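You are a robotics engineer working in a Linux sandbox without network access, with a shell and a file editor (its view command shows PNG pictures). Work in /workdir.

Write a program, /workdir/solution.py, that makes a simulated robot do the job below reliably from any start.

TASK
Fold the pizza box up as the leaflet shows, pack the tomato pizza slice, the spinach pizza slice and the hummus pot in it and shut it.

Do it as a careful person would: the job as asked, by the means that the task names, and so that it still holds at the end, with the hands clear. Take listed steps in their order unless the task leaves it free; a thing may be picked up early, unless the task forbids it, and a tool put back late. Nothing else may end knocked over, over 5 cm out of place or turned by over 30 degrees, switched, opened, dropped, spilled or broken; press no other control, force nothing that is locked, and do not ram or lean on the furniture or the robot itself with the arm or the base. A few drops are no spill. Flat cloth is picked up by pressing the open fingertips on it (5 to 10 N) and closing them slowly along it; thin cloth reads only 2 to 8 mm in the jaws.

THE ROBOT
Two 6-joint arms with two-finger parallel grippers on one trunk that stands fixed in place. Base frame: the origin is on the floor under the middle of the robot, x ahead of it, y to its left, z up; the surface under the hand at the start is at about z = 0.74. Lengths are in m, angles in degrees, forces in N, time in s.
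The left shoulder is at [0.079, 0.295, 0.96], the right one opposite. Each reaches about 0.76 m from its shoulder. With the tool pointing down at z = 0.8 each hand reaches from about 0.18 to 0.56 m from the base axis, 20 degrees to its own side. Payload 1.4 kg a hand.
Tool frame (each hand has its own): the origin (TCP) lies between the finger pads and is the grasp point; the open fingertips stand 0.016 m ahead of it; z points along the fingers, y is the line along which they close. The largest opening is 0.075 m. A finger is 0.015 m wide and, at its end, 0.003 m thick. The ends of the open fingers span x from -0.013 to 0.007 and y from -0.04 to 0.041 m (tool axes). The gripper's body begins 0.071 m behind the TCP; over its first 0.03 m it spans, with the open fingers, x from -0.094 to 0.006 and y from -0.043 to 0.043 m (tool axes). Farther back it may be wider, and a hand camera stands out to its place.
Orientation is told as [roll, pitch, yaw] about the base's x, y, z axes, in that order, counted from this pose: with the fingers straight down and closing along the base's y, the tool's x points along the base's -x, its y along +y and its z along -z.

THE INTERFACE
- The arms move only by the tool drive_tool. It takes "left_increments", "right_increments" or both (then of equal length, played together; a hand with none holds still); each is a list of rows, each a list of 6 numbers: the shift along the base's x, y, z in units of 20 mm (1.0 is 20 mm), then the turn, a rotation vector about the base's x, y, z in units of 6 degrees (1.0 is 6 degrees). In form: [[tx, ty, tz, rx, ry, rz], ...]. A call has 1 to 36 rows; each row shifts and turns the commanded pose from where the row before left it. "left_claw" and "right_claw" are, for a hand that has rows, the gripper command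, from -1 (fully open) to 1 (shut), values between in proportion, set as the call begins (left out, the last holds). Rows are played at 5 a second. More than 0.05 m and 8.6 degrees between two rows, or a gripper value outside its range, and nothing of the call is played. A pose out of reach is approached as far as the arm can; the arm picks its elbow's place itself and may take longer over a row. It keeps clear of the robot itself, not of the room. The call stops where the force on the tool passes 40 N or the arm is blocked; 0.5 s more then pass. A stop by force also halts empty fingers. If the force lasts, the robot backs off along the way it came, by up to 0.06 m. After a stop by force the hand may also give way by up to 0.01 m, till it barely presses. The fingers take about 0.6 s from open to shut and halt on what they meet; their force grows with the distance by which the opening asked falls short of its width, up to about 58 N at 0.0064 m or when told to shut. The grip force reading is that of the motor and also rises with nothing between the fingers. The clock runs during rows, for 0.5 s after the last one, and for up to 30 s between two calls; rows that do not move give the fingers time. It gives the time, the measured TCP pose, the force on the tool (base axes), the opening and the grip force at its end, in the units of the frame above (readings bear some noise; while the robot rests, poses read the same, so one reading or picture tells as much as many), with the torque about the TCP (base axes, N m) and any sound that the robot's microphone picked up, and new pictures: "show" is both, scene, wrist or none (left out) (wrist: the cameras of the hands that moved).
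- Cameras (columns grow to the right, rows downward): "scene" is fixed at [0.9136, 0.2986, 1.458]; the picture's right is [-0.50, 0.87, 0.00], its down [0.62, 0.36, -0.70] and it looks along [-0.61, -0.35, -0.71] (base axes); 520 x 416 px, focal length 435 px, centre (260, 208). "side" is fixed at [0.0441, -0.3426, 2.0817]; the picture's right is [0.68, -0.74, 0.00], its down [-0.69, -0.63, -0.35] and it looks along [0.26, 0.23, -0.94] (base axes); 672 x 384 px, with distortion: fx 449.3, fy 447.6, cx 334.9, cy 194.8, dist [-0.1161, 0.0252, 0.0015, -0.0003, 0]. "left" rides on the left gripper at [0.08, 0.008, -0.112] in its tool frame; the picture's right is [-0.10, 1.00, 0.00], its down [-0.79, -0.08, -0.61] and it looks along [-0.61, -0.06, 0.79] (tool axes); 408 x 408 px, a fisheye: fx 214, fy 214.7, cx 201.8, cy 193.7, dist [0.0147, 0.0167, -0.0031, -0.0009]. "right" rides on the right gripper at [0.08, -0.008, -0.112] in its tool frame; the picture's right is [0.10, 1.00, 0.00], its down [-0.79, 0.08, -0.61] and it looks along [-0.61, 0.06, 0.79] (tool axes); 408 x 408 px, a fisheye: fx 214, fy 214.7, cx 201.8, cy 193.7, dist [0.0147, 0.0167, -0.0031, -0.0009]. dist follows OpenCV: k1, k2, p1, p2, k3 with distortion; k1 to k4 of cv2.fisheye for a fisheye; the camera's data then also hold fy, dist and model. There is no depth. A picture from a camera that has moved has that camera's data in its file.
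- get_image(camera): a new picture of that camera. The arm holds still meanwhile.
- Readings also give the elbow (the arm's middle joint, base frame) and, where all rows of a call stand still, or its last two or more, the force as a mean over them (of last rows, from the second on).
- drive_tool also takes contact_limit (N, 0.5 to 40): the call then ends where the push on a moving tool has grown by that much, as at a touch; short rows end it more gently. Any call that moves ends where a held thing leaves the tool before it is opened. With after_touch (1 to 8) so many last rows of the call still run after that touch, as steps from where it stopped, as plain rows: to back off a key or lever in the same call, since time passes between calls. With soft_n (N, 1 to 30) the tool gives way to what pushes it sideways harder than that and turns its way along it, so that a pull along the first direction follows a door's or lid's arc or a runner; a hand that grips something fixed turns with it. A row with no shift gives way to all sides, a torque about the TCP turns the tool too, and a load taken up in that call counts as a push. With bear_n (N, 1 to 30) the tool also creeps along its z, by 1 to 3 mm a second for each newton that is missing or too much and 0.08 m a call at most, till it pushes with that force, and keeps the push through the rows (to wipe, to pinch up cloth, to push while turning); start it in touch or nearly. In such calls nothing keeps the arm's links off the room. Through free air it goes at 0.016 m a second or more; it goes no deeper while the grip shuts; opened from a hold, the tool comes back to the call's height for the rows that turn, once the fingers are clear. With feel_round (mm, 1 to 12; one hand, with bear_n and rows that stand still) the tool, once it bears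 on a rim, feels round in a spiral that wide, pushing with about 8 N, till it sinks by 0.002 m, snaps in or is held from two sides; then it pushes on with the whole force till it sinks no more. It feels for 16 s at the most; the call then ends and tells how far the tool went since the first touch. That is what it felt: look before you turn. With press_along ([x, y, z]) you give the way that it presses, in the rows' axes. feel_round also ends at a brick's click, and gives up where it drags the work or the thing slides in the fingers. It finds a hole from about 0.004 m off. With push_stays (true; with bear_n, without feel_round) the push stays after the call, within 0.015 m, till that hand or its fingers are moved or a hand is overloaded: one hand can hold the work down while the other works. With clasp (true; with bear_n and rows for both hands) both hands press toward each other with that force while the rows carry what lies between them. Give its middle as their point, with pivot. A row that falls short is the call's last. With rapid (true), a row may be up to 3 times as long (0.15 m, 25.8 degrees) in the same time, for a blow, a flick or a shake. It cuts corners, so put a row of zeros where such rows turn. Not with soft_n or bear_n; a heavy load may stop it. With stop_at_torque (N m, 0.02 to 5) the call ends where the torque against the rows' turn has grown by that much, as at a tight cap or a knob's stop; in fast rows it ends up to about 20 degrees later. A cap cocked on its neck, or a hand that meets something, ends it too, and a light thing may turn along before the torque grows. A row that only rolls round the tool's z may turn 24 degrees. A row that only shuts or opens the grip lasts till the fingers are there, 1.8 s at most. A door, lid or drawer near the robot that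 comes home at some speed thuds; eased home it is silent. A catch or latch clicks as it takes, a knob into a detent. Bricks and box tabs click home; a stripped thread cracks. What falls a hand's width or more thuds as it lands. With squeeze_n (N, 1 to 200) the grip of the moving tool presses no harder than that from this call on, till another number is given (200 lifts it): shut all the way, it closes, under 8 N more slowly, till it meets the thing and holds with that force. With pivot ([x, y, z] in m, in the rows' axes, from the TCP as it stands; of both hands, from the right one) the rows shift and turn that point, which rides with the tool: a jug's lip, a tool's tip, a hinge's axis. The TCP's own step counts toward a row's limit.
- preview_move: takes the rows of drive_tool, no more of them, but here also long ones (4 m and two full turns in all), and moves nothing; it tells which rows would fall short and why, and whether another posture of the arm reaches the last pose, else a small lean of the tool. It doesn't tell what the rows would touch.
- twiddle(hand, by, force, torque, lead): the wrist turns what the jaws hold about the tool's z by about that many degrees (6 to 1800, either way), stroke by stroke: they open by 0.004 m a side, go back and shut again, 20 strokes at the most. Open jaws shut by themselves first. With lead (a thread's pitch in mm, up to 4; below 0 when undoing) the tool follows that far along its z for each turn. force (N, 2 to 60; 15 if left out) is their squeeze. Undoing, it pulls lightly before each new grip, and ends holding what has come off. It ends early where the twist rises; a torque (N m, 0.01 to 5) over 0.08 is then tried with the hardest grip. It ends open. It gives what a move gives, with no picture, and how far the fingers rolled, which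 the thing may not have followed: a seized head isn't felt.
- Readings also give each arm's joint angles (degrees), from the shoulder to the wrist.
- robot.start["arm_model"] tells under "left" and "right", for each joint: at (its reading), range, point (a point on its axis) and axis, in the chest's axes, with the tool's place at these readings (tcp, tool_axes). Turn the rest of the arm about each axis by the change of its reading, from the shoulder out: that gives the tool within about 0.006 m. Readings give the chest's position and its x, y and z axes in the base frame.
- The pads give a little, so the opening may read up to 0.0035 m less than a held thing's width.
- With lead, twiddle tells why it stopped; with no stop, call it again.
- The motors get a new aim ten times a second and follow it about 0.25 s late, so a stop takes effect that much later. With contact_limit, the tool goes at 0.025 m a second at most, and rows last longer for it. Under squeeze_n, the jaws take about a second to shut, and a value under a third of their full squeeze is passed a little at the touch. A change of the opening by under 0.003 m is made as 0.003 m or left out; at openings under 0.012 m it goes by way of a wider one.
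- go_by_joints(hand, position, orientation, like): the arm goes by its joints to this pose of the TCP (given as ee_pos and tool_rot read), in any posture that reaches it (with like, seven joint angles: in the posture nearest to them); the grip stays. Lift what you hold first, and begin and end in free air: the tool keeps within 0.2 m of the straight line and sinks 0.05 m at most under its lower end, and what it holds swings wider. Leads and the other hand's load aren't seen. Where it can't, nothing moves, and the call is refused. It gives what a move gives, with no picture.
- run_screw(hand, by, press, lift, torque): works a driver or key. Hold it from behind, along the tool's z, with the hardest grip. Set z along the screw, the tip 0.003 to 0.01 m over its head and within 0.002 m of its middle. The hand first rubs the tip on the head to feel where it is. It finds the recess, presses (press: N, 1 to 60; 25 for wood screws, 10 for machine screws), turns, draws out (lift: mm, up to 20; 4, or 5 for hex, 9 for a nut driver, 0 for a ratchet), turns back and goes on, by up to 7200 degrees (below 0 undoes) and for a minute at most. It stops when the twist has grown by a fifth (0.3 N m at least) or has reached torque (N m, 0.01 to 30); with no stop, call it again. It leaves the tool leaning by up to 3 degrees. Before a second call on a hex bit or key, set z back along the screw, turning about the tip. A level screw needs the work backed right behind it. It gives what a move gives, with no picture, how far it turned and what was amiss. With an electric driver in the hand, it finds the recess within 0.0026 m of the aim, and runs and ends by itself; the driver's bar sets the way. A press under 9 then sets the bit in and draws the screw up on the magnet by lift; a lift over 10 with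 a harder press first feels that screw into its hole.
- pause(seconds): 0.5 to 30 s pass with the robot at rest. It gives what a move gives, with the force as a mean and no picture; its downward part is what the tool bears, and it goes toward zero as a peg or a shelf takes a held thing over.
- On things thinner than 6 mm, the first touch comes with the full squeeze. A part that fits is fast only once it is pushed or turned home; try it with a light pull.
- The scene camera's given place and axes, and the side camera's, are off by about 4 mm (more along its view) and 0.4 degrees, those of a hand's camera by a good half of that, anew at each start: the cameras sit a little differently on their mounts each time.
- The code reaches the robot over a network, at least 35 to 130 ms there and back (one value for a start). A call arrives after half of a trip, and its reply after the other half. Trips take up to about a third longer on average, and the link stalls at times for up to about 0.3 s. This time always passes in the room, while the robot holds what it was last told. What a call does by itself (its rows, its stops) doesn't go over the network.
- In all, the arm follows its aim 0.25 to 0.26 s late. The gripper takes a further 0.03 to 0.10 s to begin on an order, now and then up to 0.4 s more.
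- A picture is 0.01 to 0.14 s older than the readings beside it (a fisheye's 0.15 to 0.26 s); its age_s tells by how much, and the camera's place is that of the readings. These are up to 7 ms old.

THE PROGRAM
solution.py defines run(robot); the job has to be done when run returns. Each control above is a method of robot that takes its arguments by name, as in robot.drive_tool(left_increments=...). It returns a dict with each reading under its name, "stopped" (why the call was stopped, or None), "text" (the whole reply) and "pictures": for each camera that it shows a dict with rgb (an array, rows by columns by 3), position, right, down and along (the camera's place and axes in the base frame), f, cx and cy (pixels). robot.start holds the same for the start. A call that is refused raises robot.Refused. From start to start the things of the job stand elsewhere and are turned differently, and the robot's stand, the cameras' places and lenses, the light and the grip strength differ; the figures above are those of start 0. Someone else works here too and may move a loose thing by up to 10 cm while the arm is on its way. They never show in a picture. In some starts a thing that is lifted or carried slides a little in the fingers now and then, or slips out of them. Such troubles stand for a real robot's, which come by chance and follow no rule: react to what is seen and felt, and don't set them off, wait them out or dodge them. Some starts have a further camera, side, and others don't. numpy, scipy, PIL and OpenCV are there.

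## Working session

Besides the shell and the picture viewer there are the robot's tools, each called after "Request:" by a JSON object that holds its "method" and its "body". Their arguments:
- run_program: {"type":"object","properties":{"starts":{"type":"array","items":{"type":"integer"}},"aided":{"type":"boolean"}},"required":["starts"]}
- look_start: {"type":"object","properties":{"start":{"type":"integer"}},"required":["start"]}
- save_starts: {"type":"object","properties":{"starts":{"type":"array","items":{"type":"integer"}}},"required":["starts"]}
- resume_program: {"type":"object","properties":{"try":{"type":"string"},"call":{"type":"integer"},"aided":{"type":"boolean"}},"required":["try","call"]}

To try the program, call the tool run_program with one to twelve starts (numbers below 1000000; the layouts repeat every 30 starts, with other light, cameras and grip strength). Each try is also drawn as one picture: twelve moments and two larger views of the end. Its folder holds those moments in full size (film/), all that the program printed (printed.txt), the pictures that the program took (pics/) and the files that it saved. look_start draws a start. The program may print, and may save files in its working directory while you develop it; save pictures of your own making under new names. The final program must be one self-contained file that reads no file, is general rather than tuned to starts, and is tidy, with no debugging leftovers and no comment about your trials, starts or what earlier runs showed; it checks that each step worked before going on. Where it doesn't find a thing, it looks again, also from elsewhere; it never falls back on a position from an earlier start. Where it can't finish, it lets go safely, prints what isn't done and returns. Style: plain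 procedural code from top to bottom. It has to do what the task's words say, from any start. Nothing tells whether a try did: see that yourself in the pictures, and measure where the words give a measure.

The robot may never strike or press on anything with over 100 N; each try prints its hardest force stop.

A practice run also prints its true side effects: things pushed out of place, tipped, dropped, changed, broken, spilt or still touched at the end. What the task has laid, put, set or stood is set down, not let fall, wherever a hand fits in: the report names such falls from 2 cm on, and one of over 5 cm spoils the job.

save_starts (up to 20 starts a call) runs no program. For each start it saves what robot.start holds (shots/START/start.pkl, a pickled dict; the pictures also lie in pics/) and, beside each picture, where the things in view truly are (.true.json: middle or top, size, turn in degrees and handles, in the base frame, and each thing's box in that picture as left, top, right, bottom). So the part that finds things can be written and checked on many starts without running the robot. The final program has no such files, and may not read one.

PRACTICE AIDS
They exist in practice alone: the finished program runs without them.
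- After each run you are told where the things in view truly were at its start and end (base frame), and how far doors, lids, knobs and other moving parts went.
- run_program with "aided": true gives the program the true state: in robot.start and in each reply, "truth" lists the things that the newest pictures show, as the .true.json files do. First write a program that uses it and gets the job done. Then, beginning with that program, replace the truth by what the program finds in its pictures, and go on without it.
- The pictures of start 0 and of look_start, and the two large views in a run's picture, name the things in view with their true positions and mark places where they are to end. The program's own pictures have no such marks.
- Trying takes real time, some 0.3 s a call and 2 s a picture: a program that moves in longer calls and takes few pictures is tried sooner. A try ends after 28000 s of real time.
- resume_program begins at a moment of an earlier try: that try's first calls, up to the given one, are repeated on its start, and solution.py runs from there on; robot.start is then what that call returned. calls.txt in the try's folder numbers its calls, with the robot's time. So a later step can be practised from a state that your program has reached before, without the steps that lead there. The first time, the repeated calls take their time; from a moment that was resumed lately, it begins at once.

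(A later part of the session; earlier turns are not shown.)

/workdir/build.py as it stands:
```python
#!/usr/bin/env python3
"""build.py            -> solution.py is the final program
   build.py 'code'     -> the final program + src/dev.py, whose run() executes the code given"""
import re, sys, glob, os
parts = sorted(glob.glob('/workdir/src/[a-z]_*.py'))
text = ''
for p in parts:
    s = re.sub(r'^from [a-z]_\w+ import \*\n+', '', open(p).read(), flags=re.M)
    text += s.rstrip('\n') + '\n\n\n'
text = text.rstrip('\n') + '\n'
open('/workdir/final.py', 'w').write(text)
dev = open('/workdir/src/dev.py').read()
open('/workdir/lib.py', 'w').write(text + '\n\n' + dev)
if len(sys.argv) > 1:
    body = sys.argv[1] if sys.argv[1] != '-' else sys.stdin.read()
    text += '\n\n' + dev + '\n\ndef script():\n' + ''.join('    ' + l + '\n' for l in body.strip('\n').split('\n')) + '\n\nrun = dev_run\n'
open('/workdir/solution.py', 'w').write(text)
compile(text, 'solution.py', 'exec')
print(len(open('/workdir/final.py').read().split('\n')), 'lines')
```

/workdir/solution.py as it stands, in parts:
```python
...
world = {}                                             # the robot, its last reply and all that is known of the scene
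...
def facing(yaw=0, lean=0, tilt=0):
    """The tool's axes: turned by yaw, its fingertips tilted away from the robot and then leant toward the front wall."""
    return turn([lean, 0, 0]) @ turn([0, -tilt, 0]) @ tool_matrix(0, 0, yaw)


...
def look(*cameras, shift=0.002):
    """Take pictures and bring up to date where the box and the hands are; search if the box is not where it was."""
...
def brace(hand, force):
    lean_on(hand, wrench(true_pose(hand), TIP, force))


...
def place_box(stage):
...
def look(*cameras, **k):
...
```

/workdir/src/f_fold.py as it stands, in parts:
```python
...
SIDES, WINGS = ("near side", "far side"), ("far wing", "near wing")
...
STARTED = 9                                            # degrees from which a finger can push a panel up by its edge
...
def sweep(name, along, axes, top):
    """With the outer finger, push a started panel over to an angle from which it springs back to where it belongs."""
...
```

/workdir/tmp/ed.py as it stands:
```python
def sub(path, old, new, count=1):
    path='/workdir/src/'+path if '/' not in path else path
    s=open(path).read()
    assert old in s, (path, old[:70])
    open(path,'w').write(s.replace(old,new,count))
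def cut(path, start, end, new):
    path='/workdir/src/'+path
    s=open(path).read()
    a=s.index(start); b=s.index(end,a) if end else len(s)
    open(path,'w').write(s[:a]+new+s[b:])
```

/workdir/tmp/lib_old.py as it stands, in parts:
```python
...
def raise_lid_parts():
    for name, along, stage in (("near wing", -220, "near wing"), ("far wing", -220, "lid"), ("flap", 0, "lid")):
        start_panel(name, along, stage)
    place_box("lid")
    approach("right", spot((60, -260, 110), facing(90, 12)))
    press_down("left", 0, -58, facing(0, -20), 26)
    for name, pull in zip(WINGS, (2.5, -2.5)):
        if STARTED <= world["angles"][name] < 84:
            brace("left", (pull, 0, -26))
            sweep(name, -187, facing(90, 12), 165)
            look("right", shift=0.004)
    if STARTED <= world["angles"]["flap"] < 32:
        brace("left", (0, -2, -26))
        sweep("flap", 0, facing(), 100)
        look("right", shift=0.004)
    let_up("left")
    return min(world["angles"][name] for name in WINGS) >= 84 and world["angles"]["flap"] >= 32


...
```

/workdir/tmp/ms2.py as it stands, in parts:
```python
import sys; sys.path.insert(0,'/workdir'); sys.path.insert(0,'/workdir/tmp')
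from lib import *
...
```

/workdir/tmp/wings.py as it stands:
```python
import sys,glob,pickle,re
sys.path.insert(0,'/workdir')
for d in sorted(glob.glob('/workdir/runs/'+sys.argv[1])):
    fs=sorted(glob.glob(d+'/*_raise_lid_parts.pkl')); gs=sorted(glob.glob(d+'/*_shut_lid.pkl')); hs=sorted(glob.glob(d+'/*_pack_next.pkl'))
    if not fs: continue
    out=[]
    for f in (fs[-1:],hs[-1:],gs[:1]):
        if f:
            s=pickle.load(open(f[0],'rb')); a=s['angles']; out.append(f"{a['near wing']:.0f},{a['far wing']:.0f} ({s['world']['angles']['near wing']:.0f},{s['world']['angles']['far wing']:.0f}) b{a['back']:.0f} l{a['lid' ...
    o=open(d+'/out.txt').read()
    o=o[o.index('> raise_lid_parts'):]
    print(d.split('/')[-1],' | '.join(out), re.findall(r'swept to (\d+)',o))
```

```bash
cd /workdir && cat src/h_shut.py src/i_main.py
```

```text
from g_pack import *


# ---------------------------------------------------------------- shutting the lid

def lid_point(back, lid, out):
    """Where (v, z) a point of the lid's outer face is, so many mm from its crease."""
    return np.array([-81.5, 1.3]) + 49.3 * ray(180 - back) + out * ray(180 - back - lid) + 1.3 * ray(270 - back - lid)


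def flap_point(lid, flap, out):
    """The same for the flap's outer face, with the back wall up."""
    return np.array([-81.5, 50.6]) + 153.4 * ray(90 - lid) + out * ray(90 - lid - flap) + 1.3 * ray(180 - lid - flap)


def on_lid(v, z, lean, jaws=WIDEST):
    """The right hand with its forward fingertip at a place over the box's middle."""
    return spot((0, v, z), facing(0, lean), (0, jaws / 2 + 2, 16))


def before_box(v, z, lean):
    return spot((0, v, z), facing(0, -lean, 8), (0, -2, 16))


def lower_lid():
    """With the left hand against the front wall, push the back wall up from behind and the lid over."""
    back, lid = world["angles"]["back"], world["angles"]["lid"]
    approach("left", before_box(115, 60, 33), jaws=0, squeeze_n=200)
    look("left")
    move("left", before_box(92, 38, 33), before_box(84, 38, 33), step=0.006)
    end = lid_point(back, lid, 153.4)
    way = [(-214, 131, 33, 0, 0.3, 0.3), (-166, 164, 38, 0, 0.4, 0.2), (-122, 181, 40, 0, 0.5, 0.1)]
    way = [(*end - (5, 36), 26, 0, 0, 0)] + [row for row in way if row[0] > end[0] + 5]
    if back + lid > 62:
        way = [(*lid_point(back, lid, 110) - (25, 0), 42, 0, 0, 0)]
    way += [(*lid_point(70, lid + 5, 70), 42, 0, 0.8, -0.5), (*lid_point(72, lid + 5, 70), 45, WIDEST, 1, 0)]
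    way += [(*lid_point(90, angle, 70), lean, WIDEST, *2.3 * ray(-angle - 14))
            for angle, lean in ((14, 46), (30, 46), (45, 44), (56, 42)) if angle > lid + 8]
    if lid > 35:                                       # a lid bent this far would not take the wall along; the rear finger does
        way = [(lid_point(back, lid, 55)[0] - 28, 92, 46, WIDEST, 0, 0), (-75, 92, 46, WIDEST, 1, -0.5), (-48, 92, 44, WIDEST, 1.2, -1)]
    way += [(*lid_point(90, angle, 71), 100 - angle, WIDEST, 0.8, -2) for angle in (58, 60)]
    behind = min(way[0][0] - 19, end[0] - 40 * cosd(back + lid + world["angles"]["flap"]) - 22)
    jaws = way[0][3]
    approach("right", on_lid(behind - 4, 205, 15, jaws), 225, jaws=jaws, squeeze_n=200)
    look("right")
    move("right", on_lid(behind, way[0][1] + 30, way[0][2] - 6, jaws), on_lid(*way[0][:4]))
    for name, angle in (("back", 60), ("lid", 40)):
        expect(name, angle, 30)
    for rows in stretches(way, 6):
        brace("left", (0, -0.3 - 0.5 * rows[-1, 4], 0))
        follow("right", [on_lid(*row[:4]) for row in rows], np.c_[np.zeros(6), rows[:, 4:]], (0, rows[-1, 3] / 2, 16), jaws=rows[-1, 3])
        peek("right", f"{rows[-1].round()}", (0, rows[-1, 3] / 2 + 2, 16))
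    stay("left", 3)
    move("left", before_box(110, 40, 33), before_box(135, 80, 35), before_box(125, 112, 35), step=0.01)
    v, z = where("right", (0, WIDEST / 2 + 2, 16))[1:] - lid_point(90, 60, 0)
    felt = np.degrees(np.arctan2(v, z))
    print("felt", felt)
    if felt < 51:
        raise Halted("the lid does not go down")
    track(back=90, lid=felt + 2)
    look("left", shift=0.008)


def tuck():
    """Bend the flap in and lead it behind the front wall with the left hand, while the right one holds against that."""
    def lid():
        return world["angles"]["back"] + world["angles"]["lid"] - 90

    def on_top(angle):
        return about(apply(held, mm(0, -WIDEST / 2, 16)), world["box"][:3, 0] * (first - angle)) @ held

    def work(way):
        """Rows of the lid's and the flap's angle and the right hand's downward push."""
        for rows in stretches(way, 3):
            pushes = [135 / lever * ramp(flap, rest - 3, rest + 55) * ray(-a - flap) for a, flap, _ in rows]
            places = [before_box(*flap_point(a, flap, lever), 35) for a, flap, _ in rows]
            extra[0] = np.clip(steer("left", places, np.c_[np.zeros(3), pushes], (0, -2, 16), extra[0] * [1, 1, 0.6], 0.35), -2, 2)
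            against = (0, -pushes[-1][0] - extra[0, 1] - 0.5, -rows[-1, 2])
            extra[1] = np.clip(steer("right", [on_top(a) for a in rows[:, 0]], [against] * 3, finger, extra[1] * [1, 0.7, 0.7], 0.35), -2, 2)
            peek("left", f"{rows[-1].round()} want {flap_point(*rows[-1, :2], lever)}", (0, -2, 16))
            peek("right", "   ", finger)

    finger, held, first = (0, WIDEST / 2 + 2, 16), true_pose("right"), lid()
    for tries_left in (2, 1, 0):
        angle, rest, lever, extra = lid(), min(world["angles"]["flap"], 80), 31, np.zeros((2, 3))
        move("left", before_box(*flap_point(angle, rest - 12, lever), 35), step=0.008)
        settle("left", before_box(*flap_point(angle, rest - 10, lever), 35))
        work([(angle, flap, 1.2) for flap in np.linspace(rest - 10, 108, 8)])
        track(back=88, lid=angle + 6)
        expect("flap", 98, 25)
        look("left", shift=0.004)
        lever = np.clip(np.linalg.norm(where("left", (0, -2, 16))[1:] - flap_point(lid(), 0, 0)), 22, 38)
        if lever < 35 or not tries_left:               # a fingertip at the flap's very end could not lead it below the wall's top
            break
        print("again", lever)
        work([(lid(), flap, 1.2) for flap in (95, 75, 55)])
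        move("left", before_box(125, 112, 35), step=0.01)
        track(back=90, lid=first)
        expect("flap", 58, 20)
        look("left", shift=0.004)
    print("lever", lever, world["angles"]["back"], world["angles"]["lid"], world["angles"]["flap"])
    last = 90 - np.degrees(np.arcsin((lever + 1) / 153.4))
    work([(lid(), world["angles"]["flap"], 2)] + [(a, 107, 3.5) for a in np.linspace(lid(), last, 5)] + [(last, 105, 5), (last, 95, 5)])
    for share in (0.5, 0):
        lean_on("left", share * world["left"]["push"])
        lean_on("right", wrench(true_pose("right"), finger, (0, share * 3, -5)))
        peek("left", "ease", (0, -2, 16))
    move("left", before_box(105, 80, 35), before_box(125, 112, 35), step=0.01)
    peek("right", "left off", finger)
    for angle, press in ((85, 5), (90, 6)):
        follow("right", [on_top(angle)] * 4, (0, 0.5, -press), finger)
        peek("right", f"press {press}", finger)
    stay("right", 4)
    move("right", pose(mm(0, -8, 4) @ world["box"][:3, :3].T) @ true_pose("right"), lifted(true_pose("right"), 150), step=0.01)
    for name in ("back", "lid", "flap"):
        expect(name, 90, 15)


def is_shut():
    return world["angles"]["back"] > 80 and world["angles"]["back"] + world["angles"]["lid"] > 176


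def shut_lid():
    if world["angles"]["back"] + world["angles"]["lid"] < 150:
        place_box("shut")
        lower_lid()
        tuck()
        park("right")
        move("left", spot((-40, 110, 150), facing(0, -15, 10)), jaws=WIDEST)
        look("left", "right", *world["cameras"], shift=0.01)
    return is_shut()
from h_shut import *


# ---------------------------------------------------------------- the job

def clear_hands():
    """Let go of the box, and take both hands up and away; one that is hindered waits for the other."""
    def ease(hand):
        stay(hand, 4, jaws=opening(hand) + 12 if opening(hand) > 1 else None, squeeze_n=200)

    def withdraw(hand):
        if where(hand)[2] < 150:
            move(hand, true_pose(hand) @ pose([0, 0, -0.04]))
        park(hand)

    hands = sorted(HANDS, key=lambda hand: -world[hand]["push"][2])
    for action in (ease, withdraw):
        waiting = hands * 3
        while waiting:
            hand = waiting.pop(0)
            try:
                action(hand)
                waiting = [other for other in waiting if other != hand]
            except (Halted, world["robot"].Refused):
                pass


def look_all_round():
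    """See how the box stands, from one place after another."""
    for x, y in ((0.3, 0.12), (0.36, 0.04), (0.26, 0.2)):
        move("left", over_table(x, y, 0.98, 15), jaws=WIDEST, step=0.03)
        try:
            look("left", "right", *world["cameras"], shift=0.15)
            return
        except Halted:
            pass
    raise NotDone("the box was lost from sight")


def until_done(step, creases, failure, tries=4):
    """A step works on these creases. It does what is still missing of it, and tells whether it is then seen to be done."""
    for _ in range(tries):
        try:
            if step():
                return
        except Halted:
            clear_hands()
            for name in creases:
                expect(name, world["angles"][name], 50)
            look_all_round()
    raise NotDone(failure)


def run(robot):
    start_arms(robot)
    try:
        survey()
        until_done(raise_near_side, SIDES[:1], "the near side wall is not up")
        until_done(raise_far_side, SIDES[1:], "the far side wall is not up")
        until_done(fold_ears, EARS, "the ears are not folded in")
        until_done(fold_front, ("front", "top", "inner"), "the front wall is not rolled over and latched")
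        until_done(raise_lid_parts, (*WINGS, "flap"), "the lid's wings and flap are not up")
        until_done(stand_back, ("back", "lid", "flap"), "the back wall is not up")
        until_done(pack_next, (), "not all of the food is packed", 12)
        until_done(shut_lid, ("back", "lid", "flap"), "the lid is not shut")
    except (NotDone, Halted, robot.Refused) as trouble:
        print("Not done:", trouble)
    clear_hands()
```

```bash
cd /workdir && ./build.py - < tmp/all.txt && cat src/f_fold.py
```

```text
2440 lines
from e_place import *


# ---------------------------------------------------------------- folding the box

SIDES, WINGS = ("near side", "far side"), ("far wing", "near wing")
EARS = ("far back ear", "near back ear", "near front ear", "far front ear")
LATCHED = {"top": 82.0, "inner": 97.0, **dict.fromkeys(("front", *SIDES, *EARS[2:]), 89.5)}
STARTED = 9                                            # degrees from which a finger can push a panel up by its edge


def ray(angle):
    return np.array([cosd(angle), sind(angle)])


def sprung_back(angle):
    return max(0.0, 0.64 * (angle - 17))


def crease_frame(name, along):
    """In the box's frame: x runs out over the flat panel and y along its crease. Also the panel's length and width (mm)."""
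    _, point, axis, outline = PANELS[name]
    C = pose(point + np.abs(axis) * along / 1000, np.stack([np.cross([0, 0, 1.0], axis), -axis, [0, 0, 1]], 1))
    length, width = np.ptp(outline @ C[:2, :2], axis=0) * 1000
    return C, length - 2.8 * (name == "inner"), width


def first_lift(name, along, inside):
    """Start a flat panel: pinch it from so many mm inside its crease to its edge, and roll the hand over the inner finger."""
    C, length, _ = crease_frame(name, along)
    yaw = max((90, -90), key=lambda yaw: min(8, joint_room("right", spot(apply(C, mm(22, 0, 30)) * 1000, facing(yaw)), STEADY)))
    axes = turn(2.3 * C[:3, 1]) @ facing(yaw * abs(C[0, 0]))
    inner, wide, clear = -np.sign(axes[:, 1] @ C[:3, 0]), length + 15, 9 + length * sind(world["angles"][name])
    trail = []

    def at(z, jaws=wide):
        return spot(apply(C, mm(-inside, 0, z + 1.3)) * 1000, axes, (0, inner * jaws / 2, 16))

    def down(press):
        """The push is leant a little, to where the arm yields less."""
        J = forward("right", true_joints("right"))[1][:3]
        return press * (28 * J @ (J[2] / STIFFNESS) * [1, 1, 0] @ world["box"][:3, :3] - [0, 0, 1])

    approach("right", at(clear + 18), jaws=wide, squeeze_n=200)
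    look("right")
    if (world["box"] @ C)[0, 3] < world["near edge"] + 0.01:
        raise Halted("the crease is not over the table")
    move("right", at(clear + 12), at(clear), step=0.008)
    settle("right", at(clear))
    world["play"][name] = 3.0
    move("right", at(0), step=0.003, push=(0, 0, 0))
    follow("right", [at(0)] * 3, (0, 0, -12))
    follow("right", [at(0, wide - 13 * min(1, k / 4)) for k in range(7)], (0, 0, -12), jaws=0, squeeze_n=9)
    T = true_pose("right")
    follow("right", [T] * 4, down(24))
    follow("right", [T] * 2, down(24), jaws=0, squeeze_n=17)
    T = inverse(world["box"]) @ true_pose("right")
    print(f"pinched {opening('right') - length:.1f}, inner finger at", (apply(inverse(C) @ T, mm(0, inner * opening("right") / 2, 16)) * 1000).round(1))
    pivot, angle = apply(T, mm(0, inner * opening("right") / 2, 16)) * 1000, 0
    while angle < 42 and opening("right") > 0.6 * length:
        finger = (0, inner * opening("right") / 2, 16)
        follow("right", [spot(pivot, turn(-C[:3, 1] * (angle + k)) @ T[:3, :3], finger) for k in (2, 4, 6)],
               down(24 - 0.3 * max(0, angle - 12)), finger)
        angle += 6
        trail.append(round(opening("right") - length, 1))
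    print("rolled", trail)
    world["angles"][name] += sprung_back(angle - 6 * (opening("right") < 0.6 * length))
    world["play"][name] = 1.0
    T = true_pose("right")
    follow("right", [T] * 3 + [raised(T, z) for z in (2, 4, 6)], jaws=opening("right") + 8, squeeze_n=200)
    play("right", [world["right"]["command"]] * 2, WIDEST)
    move("right", T @ pose([0, 0, -0.045]), at(70))


def start_panel(name, along, stage):
    for inside in (5, 7.5, 3):
        if world["angles"][name] < STARTED:
            place_box(stage)
            park("left")
            first_lift(name, along, inside)


def sweep(name, along, axes, top):
    """With the outer finger, push a started panel over to an angle from which it springs back to where it belongs."""
    C, length, width = crease_frame(name, along)
    finger = (7 * (abs(axes[2, 0]) > 0.1), np.sign(axes[:, 1] @ C[:3, 0]) * WIDEST / 2, 16)
    axes, start, bias = turn(4 * C[:3, 1]) @ axes, world["angles"][name], 0.0
    edge = length * ray(start) + 1.3 * ray(start - 90)
    lap = min(14.0, edge[1])                           # how far the fingertip reaches down past the edge
    grip = min(3.8, 1.5 + 2.5 * cosd(start))

    def at(out, up):
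        return spot(apply(C, mm(out + bias, 0, up)) * 1000, axes, finger)

    def here():
        return apply(inverse(C), where("right", finger) / 1000)[::2] * 1000 - [bias, 0]

    def state():
        """The panel's angle as the fingertip tells it, and how far from the crease that bears on it."""
        out, up = here()
        if out > 1.3:
            return np.degrees(np.arctan2(up + lap, out) + 1.3 / length), np.clip(up if out < 8 else length, length - lap - 6, length - lap)
        return np.degrees(np.arctan2(up, out) + 1.3 / np.hypot(out, up)), np.hypot(out, up)

    def place(angle, lever):
        return 1.3 * ray(angle - 90) + (length * ray(angle) - [0, lap] if angle < 90 else lever * ray(angle))

    def force(angle, lever, extra):
        moment = 0.88 * width * ramp(angle - start, -4, 17 + 0.56 * start) + 150 * (name in SIDES) * ramp(angle, 133, 142)
        if angle >= 90:
            return (moment / lever + extra) * ray(angle + 90) - ray(angle) * np.clip(1 + 0.4 * (lever - length + 10), 0.5, 3)
        inward = max(moment / length / max(sind(angle), 0.85), grip * (angle < 60)) + extra * max(sind(angle), 0.65)
        return np.array([-1, np.clip(((moment / length + extra) / inward - sind(angle)) / max(cosd(angle), 0.5), -0.3, 0.3)]) * inward

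    def go(places, forces, fade):
        follow("right", [at(*p) for p in places], np.array(forces) @ C[:3, [0, 2]].T, finger, fade=fade)

    touch = edge - [0, lap]
    approach("right", at(edge[0] + 13, 70), jaws=WIDEST, squeeze_n=200)
    look("right")
    move("right", at(*edge + [13, 10]), step=0.01)
    settle("right", at(*edge + [13, 10]), 2)
    move("right", at(*touch + [12, 1]), step=0.005, push=(0, 0, 0))
    expect(name, start, 90)
    go([touch + [max(0, 12 - 3 * k), 0] for k in range(9)], [(-grip * ramp(k, 3, 6), 0) for k in range(9)], 1)
    if start < 35:
        correct("right", raised(true_pose("right"), max(0, -here()[1])), true_joints("right"))
        bias = np.clip(here()[0] - edge[0], -6, 3)
    extra, checks = 0.8, [70, 115] * (name in WINGS)
    for _ in range(40):
        if checks and (state()[0] > checks[0] or extra > 3):
            track(**{name: state()[0]})
            look("right", shift=0.005)
            checks, bias = checks[1:], 0.0
            print("felt", state())
            expect(name, start, 90)
        angle, lever = state()
        if angle > top - 2 or extra > 4.4:
            break
        step = np.clip(0.6 * (top - angle), 4, 11)
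        angles = angle + step * np.array([0.33, 0.67, 1])
        go([place(a, lever) for a in angles], [force(a, lever, extra) for a in angles], 2)
        DEV['peek'] and peek("right", f"felt {state()[0]:.0f} here {here()} extra {extra:.1f}", finger)
        extra = np.clip(0.95 * extra + 0.07 * (0.8 * step - state()[0] + angle), -2, 4.5)
    angle, lever = state()
    print(f"swept to {angle:.0f} lever {lever:.0f} extra {extra:.1f}")
    angles = np.linspace(angle, max(sprung_back(angle) - 2, 60), 7)[1:]
    go([place(a, lever) for a in angles], [force(a, lever, 0) * share for a, share in zip(angles, np.linspace(0.6, 0, 6))], 1)
    (out, up), bias = place(angles[-1], lever), 0.0
    move("right", at(out + 12, up + 6), at(out + 14, 90), step=0.01)
    expect(name, sprung_back(angle), 25)


def raise_side(name, stage, lifts, hold, tilt):
    for panel in lifts:
        start_panel(panel, 0, stage)
    if STARTED <= world["angles"][name] < 86:
        place_box(stage)
        approach("right", spot((-110 if "near" in name else 110, -100, 110), facing(90, 28)))
        press_down("left", *hold, facing(0, -35, tilt), 25)
        sweep(name, -35, facing(90, 28), 155 if world["angles"][name] < 60 else 162)
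        for end in ("front", "back"):
            expect(name.replace("side", end + " ear"), -20, 25)
        look("right")
        let_up("left")
    return world["angles"][name] >= 84 and min(world["angles"][panel] for panel in lifts) >= STARTED


def raise_near_side():
    return raise_side("near side", "start", ["near side"], (0, 60), 12)


def raise_far_side():
    return raise_side("far side", "sides", ["far side", "inner"], (-45, 50), 0)


def twist_ear(name):
    """Pinch an ear from above and turn it in about its crease."""
    out, ahead = 1 if "far" in name else -1, 1 if "front" in name else -1
    lever, side = 44 if out > 0 else 33, PANELS[name][0]

    def at(angle, z, aside=0.0):
        way = ahead * (90 + out * angle)
        return spot((out * (91.5 + aside) + lever * cosd(way), ahead * 78.3 + lever * sind(way), z), facing(way - 180 * (out > 0)))

    for start in np.arange(max(world["angles"][name], -25), 91, 3):
        aside = 36 * cosd(world["angles"][side]) + lever * sind(start - world["angles"][name]) / max(cosd(start), 0.5)
        if joint_room("right", at(start, 60)) > 4 and (start > 12 or trunk_gap(apply(at(start, 31, aside), hand_points(50))) > 0):
            break
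    approach("right", at(start, 68, aside), jaws=50, squeeze_n=200)
    look("right")
    move("right", at(start, 32, aside), step=0.01)
    settle("right", at(start, 31, aside), 2)
    expect(name, start, 90)
    follow("right", [at(start, 31, aside * share) for share in (1, 1, 1, 0.7, 0.4, 0, 0)], jaws=0, squeeze_n=16)
    for a, b in ((start, 110), (110, 162), (162, 92)):
        follow("right", [at(angle, 31) for angle in np.linspace(a, b, int(abs(b - a) / 7) + 2)[1:]])
    follow("right", [at(92, 31)] * 3, jaws=20, squeeze_n=200)
    move("right", at(92, 100))
    expect(name, 84, 25)
    look("right", shift=0.005)


def fold_ears():
    place_box("ears")
    approach("right", spot((0, -130, 120), facing(45)))
    press_down("left", 55, 172, facing(0, -42), 16)
    for name in EARS:
        if world["angles"][name] < 74:
            twist_ear(name)
    approach("right", spot((-10, -35, 110), facing(0, 17)))
    let_up("left")
    world["angles"].update(inner=10.0, top=-2.0)
    return min(world["angles"][name] for name in EARS) >= 74


def wall_top(angle):
    """Where the front wall's upper crease is (v, z) at this angle of the wall."""
    return np.array([81.5, 1.3]) + 49.1 * ray(angle)


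def expect_front(wall, bend):
    for name, angle in (("front", wall), ("top", bend / 2), ("inner", bend / 2)):
        expect(name, angle, 20)


def scoop():
    """Get the fingertips under the inner wall's edge and lift the whole front of the blank."""
    def at(v, z):
        return spot((-10, v, z), facing(0, -30))

    approach("left", at(196, 30), jaws=0, squeeze_n=200)
    look("left")
    move("left", at(196, 5), step=0.008)
    settle("left", at(196, 3), 2)
    expect_front(38, 22)
    for way in ([(196, 3, 0, 0), (183, 2.5, -1, 0), (179, 15, -1.5, 0), (174, 29, -2, 0), (168, 39.5, -2.3, 0)],
                [(168, 39.5, -2, 0), (152, 56, -2.5, 0), (130, 70, -2.5, 0), (105, 79, -2.5, -0.5), (85, 81, -2.5, -1)]):
        extra = np.zeros(3)
        for rows in stretches(way, 4):
            extra = steer("left", [at(*row[:2]) for row in rows], np.c_[np.zeros(4), rows[:, 2:]], extra=extra)
    follow("left", [at(*row) for row in np.linspace((95, 84), (150, 100), 5)])
    move("left", spot((-30, 120, 125), facing(0, -5, 15)))
    look("left", "right")


def prebend(short):
    """Clamp the inner wall and the wall's top, so many mm short of the front wall, and bend them over against that."""
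    def at(wall, slope, back=0):
        return spot((-10 - 0.27 * back, *(wall_top(wall) + (short + back) * ray(slope))), facing(0, slope - 90, 15))

    def now():
        return world["angles"]["front"], world["angles"]["front"] + front_bend()

    approach("left", at(*now(), 70), jaws=36, squeeze_n=200)
    look("left")
    wall, slope = now()
    move("left", at(wall, slope), step=0.01)
    settle("left", at(wall, slope))
    expect_front(23, 70)
    peek("left", "in")
    follow("left", [at(wall, slope)] * 5, jaws=0)
    peek("left", "clamped")
    way = [(wall, slope, 2), (0.6 * wall, 0.6 * slope + 40, 6), (0.25 * wall, 100, 9), (2, 112, 11), (2, 117, 12), (12, 108, 3), (27, 98, -1)]
    for rows in stretches(way, 5):
        if where("left")[2] < wall_top(wall)[1] + short + 16:
            follow("left", [at(*row[:2]) for row in rows], [(0, *(row[2] * ray(row[0] - 90))) for row in rows])
            peek("left", f"{rows[-1, :2]}")
    stay("left", 3, jaws=36)
    move("left", true_pose("left") @ pose([0, 0, -0.07]), spot((-30, 120, 125), facing(0, -5, 15)))
    look("left", "right")


def roll():
    """With the outer finger, stand the front wall up; with the other, turn the inner wall down and squeeze it home."""
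    def at(v, z, lean, jaws):
        return spot((-10, v, z), facing(0, -lean, 15), (0, jaws / 2, 16))

    def behind(wall):
        return wall_top(wall) - 11 * ray(wall) + (1.3 + 8 * sind(max(0, 50 - wall))) * ray(wall - 90)

    def astride(bend):
        """One fingertip behind the standing wall, the other on the inner wall: place, lean, opening and the push needed."""
        v, z = wall_top(88) + 6.8 * ray(88 + min(0.72 * bend, 92)) + 33 * ray(88 + bend) + 1.3 * ray(bend)
        low, load = min(z, np.interp(bend, [60, 110], [38, 33])), ramp(bend - bent, 0, 55)
        return 85, low, np.degrees(np.arctan2(z - low, 85 - v)), np.hypot(z - low, 85 - v), 3.2 * load - 4.4, -6 * load

    start, bent = world["angles"]["front"], min(front_bend(), 85)
    first = astride(max(bent - 12, 50))
    approach("left", at(*behind(start) + [55, 58], 40, WIDEST), jaws=WIDEST, squeeze_n=200)
    look("left")
    move("left", at(*behind(start) + [10, -2], 40, WIDEST), step=0.01)
    expect_front(50, 95)
    way = [(*behind(start) + [10, -2], 40, WIDEST, 0, 0)]
    way += [(*behind(wall), np.interp(wall, [start, 88], [40, first[2]]), WIDEST, *ray(wall + 90) * np.interp(wall, [start, 75, 88], [0.5, 4, 4.4]))
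            for wall in np.linspace(start, 88, 6)[1:]]
    way += [(*first[:3], jaws, *first[4:]) for jaws in np.linspace(WIDEST, first[3], 4)[1:]]
    way += [astride(bend) for bend in np.linspace(max(bent - 12, 50), 128, 6)[1:]] + [(85, z, 0, 36, -1, -7) for z in (20, 11, 10)]
    extra = np.zeros(3)
    for rows in stretches(way, 4):
        finger = (0, rows[-1, 3] / 2, 16)
        extra = 0.7 * steer("left", [at(*row[:4]) for row in rows], np.c_[np.zeros(4), rows[:, 4:]], finger, extra, 0.35, jaws=rows[-1, 3])
        peek("left", f"{rows[-1, :4].round()}", finger)
        if where("left", finger)[2] > rows[-1, 1] + 16:
            break
    height = where("left")[2]
    for squeeze in (15, 26, 36, 46, 58):
        if height < 25 and opening("left") > 11:
            follow("left", [spot((-10, 76, height), facing(tilt=15))] * 6, jaws=0, squeeze_n=squeeze)
            peek("left", f"squeeze {squeeze}")
    home = height < 25 and 5 < opening("left") < 11
    for squeeze in (26, 20, 15, 11) if home else ():
        follow("left", [spot((-10, 77, where("left")[2]), facing(tilt=15))] * 5, (0, 0, -13), jaws=0, squeeze_n=squeeze)
        peek("left", f"ease {squeeze}")
    stay("left", 4, jaws=36 if home else WIDEST, squeeze_n=200)
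    move("left", raised(true_pose("left"), 75) @ pose([0, 0, -0.015]))
    return home


def seat():
    """Press the front wall's top down so that the tabs go into their slots."""
    def at(z):
        return spot((0, 78, z), facing(90, 8))

    approach("right", at(95), jaws=60, squeeze_n=200)
    look("right")
    move("right", at(61), step=0.01)
    settle("right", at(60))
    move("right", at(54), step=0.003, push=(0, 0, 0))
    for press in (7, 14, 21):
        follow("right", [at(53)] * 4, (0, 0, -press))
        peek("right", f"press {press}")
    let_up("right", 110)
    look("right")


def fold_front():
    if front_bend() < 165:
        place_box("front")
        approach("left", spot((0, 190, 110), facing(0, -30)))
        press_down("right", -10, -35, facing(0, 17), 22)
        if world["angles"]["front"] < 15:
            scoop()
        short = 3.5
        for _ in range(3):
            before = front_bend()
            if before < 58 and world["angles"]["front"] + before > 30:
                prebend(short)
                short += 3 if front_bend() < before + 10 else -2.5
        world["heard"] = ""
        if front_bend() >= 50 and roll():
            world["angles"].update(LATCHED)
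            world["doubts"] = {}
        else:
            look("left", "right")
        let_up("right")
    if front_bend() >= 165:
        park("left")
        seat()
    if world["heard"].count("click") >= 2:
        world["angles"].update(LATCHED)
        world["play"].update(dict.fromkeys(LATCHED, 0.05))
    return front_bend() >= 165 and world["heard"].count("click") >= 2


def raise_lid_parts():
    for name, along, stage in (("near wing", -220, "near wing"), ("far wing", -220, "lid"), ("flap", 0, "lid")):
        start_panel(name, along, stage)
    place_box("lid")
    approach("right", spot((60, -260, 110), facing(90, 12)))
    press_down("left", 0, -58, facing(0, -20), 26)
    for name, pull in zip(WINGS, (2.5, -2.5)):
        if STARTED <= world["angles"][name] < 84:
            brace("left", (pull, 0, -26))
            sweep(name, -187, facing(90, 12), 163 if world["angles"][name] < 70 else 168)
            look("right", shift=0.004)
    if STARTED <= world["angles"]["flap"] < 32:
        brace("left", (0, -2, -26))
        sweep("flap", 0, facing(), 100)
        look("right", shift=0.004)
    let_up("left")
    return min(world["angles"][name] for name in WINGS) >= 85.5 and world["angles"]["flap"] >= 32


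def raise_back():
    """Take the lid by its flap and swing it up, taut, so that the back wall folds; then bend the flap in."""
    crease = (0, 0, 30)

    def at(angle, lean, back=0):
        return spot((-20, -81.5 - 202.7 * cosd(angle), 1.3 + 202.7 * sind(angle)), facing(0, lean, 30), (0, 0, 30 + back))

    start = world["angles"]["back"] + 0.76 * world["angles"]["lid"]
    lean = np.interp(start, [0, 45], [15, -5])
    approach("right", at(start, lean, 80), 105 + 3 * start, jaws=66, squeeze_n=200)
    look("right")
    move("right", at(start, lean, 2), step=0.01)
    settle("right", at(start, lean, 1), 2)
    follow("right", [at(start, lean)] * 8, jaws=0, squeeze_n=30)
    for name, angle in (("back", 40), ("lid", 2), ("flap", 45)):
        expect(name, angle, 15)
    way = [(start, lean, 4, 0)] + [row for row in [(20, 8, 4, 0.6), (45, -2, 4, 0.9), (70, -12, 4, 1)] if row[0] > start + 5]
    for rows in stretches(way + [(97, -22, 4, 1.2), (97, -22, 4, 1.2), (70, -28, 2, 0), (48, -52, 2, -1), (48, -25, 1, -0.5), (48, -5, 0, 0)], 9):
        if opening("right") > 1.2:
            follow("right", [at(*row[:2]) for row in rows], [(0, *(pull * ray(180 - a) + lift * ray(90 - a))) for a, _, pull, lift in rows], crease)
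    stay("right", 3, jaws=60, squeeze_n=200)
    move("right", true_pose("right") @ pose([0, 0, -0.06]))
    look("right")


def stand_back():
    place_box("lid")
    press_down("left", 0, -10, facing(0, -27, 8), 18)
    raise_back()
    let_up("left")
    return world["angles"]["back"] >= 28
```

```bash
cd /workdir && ls runs | tail -3 && grep -v "^look\|^  " runs/119_start11/out.txt | cut -c1-200 | head -40; python3 tmp/wings.py '117_start*' | head -40
```

```text
117_start9
118_start12
119_start11
> shut_lid 
 > lower_lid 
 > tuck 
 look#4 left,right,scene,side 0.89 the box has been moved
 ! Halted the box has been moved
> clear_hands 
> shut_lid 
 station shut 0.380 -0.050 6 cost 0, here 493
 > carry_box 
 ! Halted the box has been moved
> clear_hands 
NOT DONE lid
end: call 653 t 1257.0 real 177 s cpu 77 s
117_start10 90,92 (96,95) b0 l-0 f50 | 90,92 (90,94) b38 l-0 f46 | 90,91 (88,93) b87 l93 f87 ['168', '163', '100']
117_start11 92,82 (93,85) b0 l-0 f52 | 92,82 (89,82) b33 l2 f44 ['163', '163', '103']
117_start12 89,86 (91,88) b0 l-0 f54 | 89,86 (89,88) b37 l-1 f45 | 88,86 (87,88) b52 l50 f52 ['161', '160', '108']
117_start13 88,92 (91,95) b0 l-0 f50 | 77,92 (79,94) b26 l-2 f44 | 77,92 (77,94) b44 l20 f44 ['169', '162', '98']
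117_start14 90,91 (92,93) b0 l-0 f51 | 90,91 (87,93) b38 l-0 f45 | 90,90 (90,92) b88 l95 f85 ['165', '161', '102']
117_start15 90,91 (91,94) b0 l-0 f49 | 90,91 (90,94) b39 l3 f44 | 90,91 (91,92) b88 l95 f85 ['167', '162', '100']
117_start17 87,92 (88,94) b0 l-0 f52 | 87,92 (87,94) b39 l-0 f44 | 88,91 (83,92) b88 l95 f85 ['168', '161', '99']
117_start21 93,86 (94,88) b0 l-0 f53 | 93,86 (94,87) b38 l-0 f43 | 92,88 (92,87) b88 l94 f85 ['161', '163', '101']
117_start4 92,90 (91,92) b0 l-0 f50 | 92,90 (91,92) b35 l-1 f44 | 91,90 (93,92) b88 l95 f85 ['162', '162', '100']
117_start5 86,83 (87,85) b0 l-0 f50 | 86,82 (81,79) b34 l-1 f44 ['161', '160', '101']
117_start8 94,90 (93,92) b0 l-0 f53 | 94,90 (94,92) b38 l-0 f44 | 93,89 (93,91) b88 l95 f85 ['164', '165', '102']
117_start9 91,87 (93,89) b0 l-0 f48 | 91,87 (91,89) b34 l4 f46 | 90,88 (90,88) b88 l95 f85 ['161', '162', '98']
```

```bash
cd /workdir && python3 - <<'EOF'
import sys
sys.path.insert(0,'/workdir/tmp')
from ed import *
sub('f_fold.py','''    if STARTED <= world["angles"][name] < 86:
        place_box(stage)''','''    if STARTED <= world["angles"][name] < 84:
        place_box(stage)''')
sub('f_fold.py','''        if STARTED <= world["angles"][name] < 84:
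            brace("left", (pull, 0, -26))
            sweep(name, -187, facing(90, 12), 163 if world["angles"][name] < 70 else 168)
            look("right", shift=0.004)
''','''        for top, enough in ((163, 88), (168, 88), (169, 86)):
            if STARTED <= world["angles"][name] < enough:
                brace("left", (pull, 0, -26))
                sweep(name, -187, facing(90, 12), top)
                look("right", shift=0.004)
''')
sub('f_fold.py','for name in WINGS) >= 85.5 and','for name in WINGS) >= 84 and')
EOF
./build.py - < tmp/all.txt && grep -n "enough" solution.py | head
```

```text
2441 lines
1120:    for x, y, enough in ((0.29, 0.0, 0.6), (0.25, 0.12, 0.55), (0.33, -0.06, 0.5)):
1136:        if min(share_found([view], box, world["angles"]) for view in views[-2:]) > enough:
1340:def station_cost(stage, box, things, enough):
1349:        if cost < enough:
1797:        for top, enough in ((163, 88), (168, 88), (169, 86)):
1798:            if STARTED <= world["angles"][name] < enough:
```

Request:
{"method": "run_program", "body": {"starts": [52,55,56,57,58,59,30,31,32,63,48,54], "aided": true}}

```text
start 52: the program ran to its end; ended at 1638 s after 887 calls; force stops 0; side effects: none; picture: runs/120_start52/film.png
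truly, at the start (base frame, m): pizza box middle [0.411, 0.02, 0.741], turned 173.0 degrees; tomato pizza slice middle [0.315, 0.29, 0.748], turned -130.0 degrees; pizza box inside top [0.411, 0.019, 0.743], turned 173.0 degrees; spinach pizza slice middle [0.534, 0.253, 0.748], turned -93.0 degrees; hummus pot middle [0.688, 0.189, 0.75], turned -28.0 degrees; pizza box right side middle [0.296, 0.035, 0.741], turned to 0.0 degrees (shut 90.0, open 0.0); pizza box right back ear middle [0.283, -0.07, 0.741], turned to 0.0 degrees (shut 90.0, open 0.0); pan support middle [0.409, 0.344, 0.781], turned 90.0 degrees; pizza box back wall middle [0.398, -0.085, 0.741], turned to -0.0 degrees (shut 90.0, open 0.0); pizza box right front ear middle [0.31, 0.142, 0.741], turned to -0.0 degrees (shut 90.0, open 0.0); pizza box right lid wing middle [0.28, -0.175, 0.741], turned to 0.0 degrees (shut 90.0, open 0.0); pan support middle [0.453, 0.344, 0.781], turned 90.0 degrees; pizza box front wall middle [0.425, 0.126, 0.741], turned to -0.0 degrees (shut 90.0, open 0.0); pizza box lid middle [0.385, -0.185, 0.741], turned to 0.0 degrees (shut 90.0, open 0.0); small enamel disc middle [0.298, 0.44, 0.747], turned -90.0 degrees; pan support middle [0.497, 0.344, 0.781], turned 90.0 degrees
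truly, at the end (base frame, m): pan support middle [0.409, 0.344, 0.781], turned 90.0 degrees; pan support middle [0.453, 0.344, 0.781], turned 90.0 degrees; pizza box back wall middle [0.382, -0.13, 0.766], turned to 87.6 degrees (shut 90.0, open 0.0); pizza box wall top middle [0.365, 0.03, 0.79], turned to 92.6 degrees (shut 90.0, open 0.0); pan support middle [0.497, 0.344, 0.781], turned 90.0 degrees; pizza box front wall middle [0.364, 0.034, 0.766], turned to 89.4 degrees (shut 90.0, open 0.0); pizza box inner wall middle [0.365, 0.027, 0.766], turned to 86.6 degrees (shut 90.0, open 0.0); small enamel disc middle [0.298, 0.44, 0.747], turned -90.0 degrees; drying block middle [0.475, 0.358, 0.752], turned -90.0 degrees; pizza box lid flap middle [0.366, 0.022, 0.764], turned to 84.9 degrees (shut 90.0, open 0.0); pizza box right lid wing middle [0.288, -0.062, 0.768], turned to 92.7 degrees (shut 90.0, open 0.0); pizza box lid middle [0.374, -0.055, 0.787], turned to 94.8 degrees (shut 90.0, open 0.0); pizza box right side middle [0.282, -0.058, 0.766], turned to 89.7 degrees (shut 90.0, open 0.0); pan support middle [0.541, 0.344, 0.78], turned 90.0 degrees; enamel ring middle [0.408, 0.477, 0.747], turned -90.0 degrees; small flame crown middle [0.298, 0.512, 0.75], turned -90.0 degrees
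truly, parts that move: pizza box right side turns from 90 (shut) to 0 (open) degrees: 0 at the start, 0 to 156.2 on the way, 89.7 at the end; pizza box right back ear turns from 90 (shut) to 0 (open) degrees: 0 at the start, -62.1 to 160.4 on the way, 89.4 at the end; pizza box back wall turns from 90 (shut) to 0 (open) degrees: -0 at the start, -1.2 to 90.5 on the way, 87.6 at the end; pizza box right front ear turns from 90 (shut) to 0 (open) degrees: -0 at the start, -62.1 to 160 on the way, 89.6 at the end; pizza box right lid wing turns from 90 (shut) to 0 (open) degrees: 0 at the start, 0 to 163.5 on the way, 92.7 at the end; pizza box front wall turns from 90 (shut) to 0 (open) degrees: -0 at the start, -1.8 to 90.6 on the way, 89.4 at the end; pizza box lid turns from 90 (shut) to 0 (open) degrees: 0 at the start, -0.4 to 94.8 on the way, 94.8 at the end; pizza box lid flap turns from 90 (shut) to 0 (open) degrees: 0 at the start, 0 to 106.5 on the way, 84.9 at the end

start 55: the program ran to its end; ended at 1621 s after 792 calls; force stops 0; side effects: none; picture: runs/120_start55/film.png
truly, at the start (base frame, m): pizza box middle [0.476, -0.189, 0.741], turned 179.0 degrees; tomato pizza slice middle [0.337, 0.105, 0.748], turned 10.0 degrees; pizza box inside top [0.476, -0.19, 0.743], turned 179.0 degrees; spinach pizza slice middle [0.475, 0.074, 0.748], turned -115.0 degrees; hummus pot middle [0.62, 0.035, 0.75], turned 105.0 degrees; pizza box right side middle [0.36, -0.187, 0.741], turned to 0.0 degrees (shut 90.0, open 0.0); pizza box right back ear middle [0.359, -0.293, 0.741], turned to 0.0 degrees (shut 90.0, open 0.0); pizza box right front ear middle [0.361, -0.08, 0.741], turned to -0.0 degrees (shut 90.0, open 0.0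); pan support middle [0.459, 0.194, 0.781], turned 90.0 degrees; pizza box back wall middle [0.475, -0.295, 0.741], turned to -0.0 degrees (shut 90.0, open 0.0); pan support middle [0.503, 0.194, 0.781], turned 90.0 degrees; pizza box front wall middle [0.477, -0.082, 0.741], turned to -0.0 degrees (shut 90.0, open 0.0); small enamel disc middle [0.348, 0.29, 0.747], turned -90.0 degrees; pizza box wall top middle [0.477, -0.054, 0.741], turned to -0.0 degrees (shut 90.0, open 0.0); pizza box right lid wing middle [0.368, -0.398, 0.741], turned to 0.0 degrees (shut 90.0, open 0.0); pizza box inner wall middle [0.477, -0.027, 0.741], turned to 0.0 degrees (shut 90.0, open 0.0)
truly, at the end (base frame, m): small enamel disc middle [0.348, 0.29, 0.747], turned -90.0 degrees; pan support middle [0.459, 0.194, 0.781], turned 90.0 degrees; small flame crown middle [0.348, 0.362, 0.75], turned -90.0 degrees; pizza box back wall middle [0.374, -0.133, 0.766], turned to 88.1 degrees (shut 90.0, open 0.0); pan support middle [0.503, 0.194, 0.781], turned 90.0 degrees; enamel ring middle [0.458, 0.327, 0.747], turned -90.0 degrees; pizza box wall top middle [0.359, 0.027, 0.79], turned to 91.7 degrees (shut 90.0, open 0.0); pizza box lid middle [0.367, -0.058, 0.787], turned to 94.4 degrees (shut 90.0, open 0.0); pizza box right lid wing middle [0.28, -0.063, 0.768], turned to 89.9 degrees (shut 90.0, open 0.0); pizza box right side middle [0.275, -0.059, 0.766], turned to 89.6 degrees (shut 90.0, open 0.0); pizza box front wall middle [0.359, 0.03, 0.766], turned to 89.4 degrees (shut 90.0, open 0.0); pan support middle [0.547, 0.194, 0.781], turned 90.0 degrees; pizza box inner wall middle [0.36, 0.023, 0.766], turned to 87.4 degrees (shut 90.0, open 0.0); pizza box lid flap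 middle [0.36, 0.019, 0.764], turned to 85.4 degrees (shut 90.0, open 0.0); drying block middle [0.525, 0.208, 0.752], turned -90.0 degrees; pan support middle [0.591, 0.194, 0.781], turned 90.0 degrees
truly, parts that move: pizza box right side turns from 90 (shut) to 0 (open) degrees: 0 at the start, 0 to 155.6 on the way, 89.6 at the end; pizza box right back ear turns from 90 (shut) to 0 (open) degrees: 0 at the start, -60.3 to 160.7 on the way, 89.5 at the end; pizza box right front ear turns from 90 (shut) to 0 (open) degrees: -0 at the start, -60.4 to 160.7 on the way, 89.6 at the end; pizza box back wall turns from 90 (shut) to 0 (open) degrees: -0 at the start, -1.3 to 90.5 on the way, 88.1 at the end; pizza box front wall turns from 90 (shut) to 0 (open) degrees: -0 at the start, -2.9 to 90.6 on the way, 89.4 at the end; pizza box wall top turns from 90 (shut) to 0 (open) degrees: -0 at the start, -4.3 to 97.6 on the way, 91.7 at the end; pizza box right lid wing turns from 90 (shut) to 0 (open) degrees: 0 at the start, 0 to 162.8 on the way, 89.9 at the end; pizza box inner wall turns from 90 (shut) to 0 (open) degrees: 0 at the start, 0 to 109.8 on the way, 87.4 at the end

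start 56: the program ran to its end; ended at 1464 s after 737 calls; force stops 0; side effects: none; picture: runs/120_start56/film.png
truly, at the start (base frame, m): pizza box middle [0.434, -0.175, 0.741], turned 156.0 degrees; tomato pizza slice middle [0.307, 0.162, 0.748], turned 53.0 degrees; pizza box inside top [0.433, -0.177, 0.743], turned 156.0 degrees; spinach pizza slice middle [0.509, 0.075, 0.748], turned -88.0 degrees; hummus pot middle [0.605, 0.158, 0.75], turned -171.0 degrees; pan support middle [0.409, 0.244, 0.781], turned 90.0 degrees; pan support middle [0.453, 0.244, 0.781], turned 90.0 degrees; pizza box right side middle [0.328, -0.127, 0.741], turned to 0.0 degrees (shut 90.0, open 0.0); pan support middle [0.497, 0.244, 0.781], turned 90.0 degrees; drying block middle [0.475, 0.258, 0.752], turned -90.0 degrees; pizza box right front ear middle [0.372, -0.029, 0.741], turned to -0.0 degrees (shut 90.0, open 0.0); pizza box right back ear middle [0.285, -0.224, 0.741], turned to 0.0 degrees (shut 90.0, open 0.0); pan support middle [0.541, 0.244, 0.781], turned 90.0 degrees; small enamel disc middle [0.298, 0.34, 0.747], turned -90.0 degrees; pizza box front wall middle [0.478, -0.078, 0.741], turned to -0.0 degrees (shut 90.0, open 0.0); pizza box back wall middle [0.39, -0.272, 0.741], turned to -0.0 degrees (shut 90.0, open 0.0)
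truly, at the end (base frame, m): pizza box inside top [0.362, -0.039, 0.743], turned -173.0 degrees; pan support middle [0.409, 0.244, 0.781], turned 90.0 degrees; pan support middle [0.453, 0.244, 0.781], turned 90.0 degrees; small enamel disc middle [0.298, 0.34, 0.747], turned -90.0 degrees; pizza box back wall middle [0.372, -0.119, 0.766], turned to 87.6 degrees (shut 90.0, open 0.0); pan support middle [0.497, 0.244, 0.781], turned 90.0 degrees; small flame crown middle [0.298, 0.412, 0.75], turned -90.0 degrees; enamel ring middle [0.408, 0.377, 0.747], turned -90.0 degrees; drying block middle [0.475, 0.258, 0.752], turned -90.0 degrees; pizza box wall top middle [0.352, 0.041, 0.79], turned to 93.5 degrees (shut 90.0, open 0.0); pizza box front wall middle [0.352, 0.044, 0.766], turned to 89.4 degrees (shut 90.0, open 0.0); pizza box lid middle [0.363, -0.044, 0.787], turned to 94.9 degrees (shut 90.0, open 0.0); pizza box right lid wing middle [0.276, -0.052, 0.768], turned to 89.7 degrees (shut 90.0, open 0.0); pan support middle [0.541, 0.244, 0.781], turned 90.0 degrees; pizza box inner wall middle [0.353, 0.037, 0.766], turned to 85.7 degrees (shut 90.0, open 0.0); pizza box right side middle [0.271, -0.048, 0.766], turned to 89.7 degrees (shut 90.0, open 0.0)
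truly, parts that move: pizza box right side turns from 90 (shut) to 0 (open) degrees: 0 at the start, 0 to 149.5 on the way, 89.7 at the end; pizza box right front ear turns from 90 (shut) to 0 (open) degrees: -0 at the start, -38.8 to 160.4 on the way, 89.6 at the end; pizza box right back ear turns from 90 (shut) to 0 (open) degrees: 0 at the start, -38.7 to 160.3 on the way, 89.4 at the end; pizza box front wall turns from 90 (shut) to 0 (open) degrees: -0 at the start, -5.7 to 91.3 on the way, 89.4 at the end; pizza box back wall turns from 90 (shut) to 0 (open) degrees: -0 at the start, -1.2 to 90.5 on the way, 87.6 at the end; pizza box right lid wing turns from 90 (shut) to 0 (open) degrees: 0 at the start, 0 to 161.8 on the way, 89.7 at the end; pizza box lid turns from 90 (shut) to 0 (open) degrees: 0 at the start, -0.4 to 94.9 on the way, 94.9 at the end; pizza box lid flap turns from 90 (shut) to 0 (open) degrees: 0 at the start, 0 to 104.5 on the way, 84.8 at the end

start 57: the program ran to its end; ended at 1506 s after 752 calls; force stops 0; side effects: none; picture: runs/120_start57/film.png
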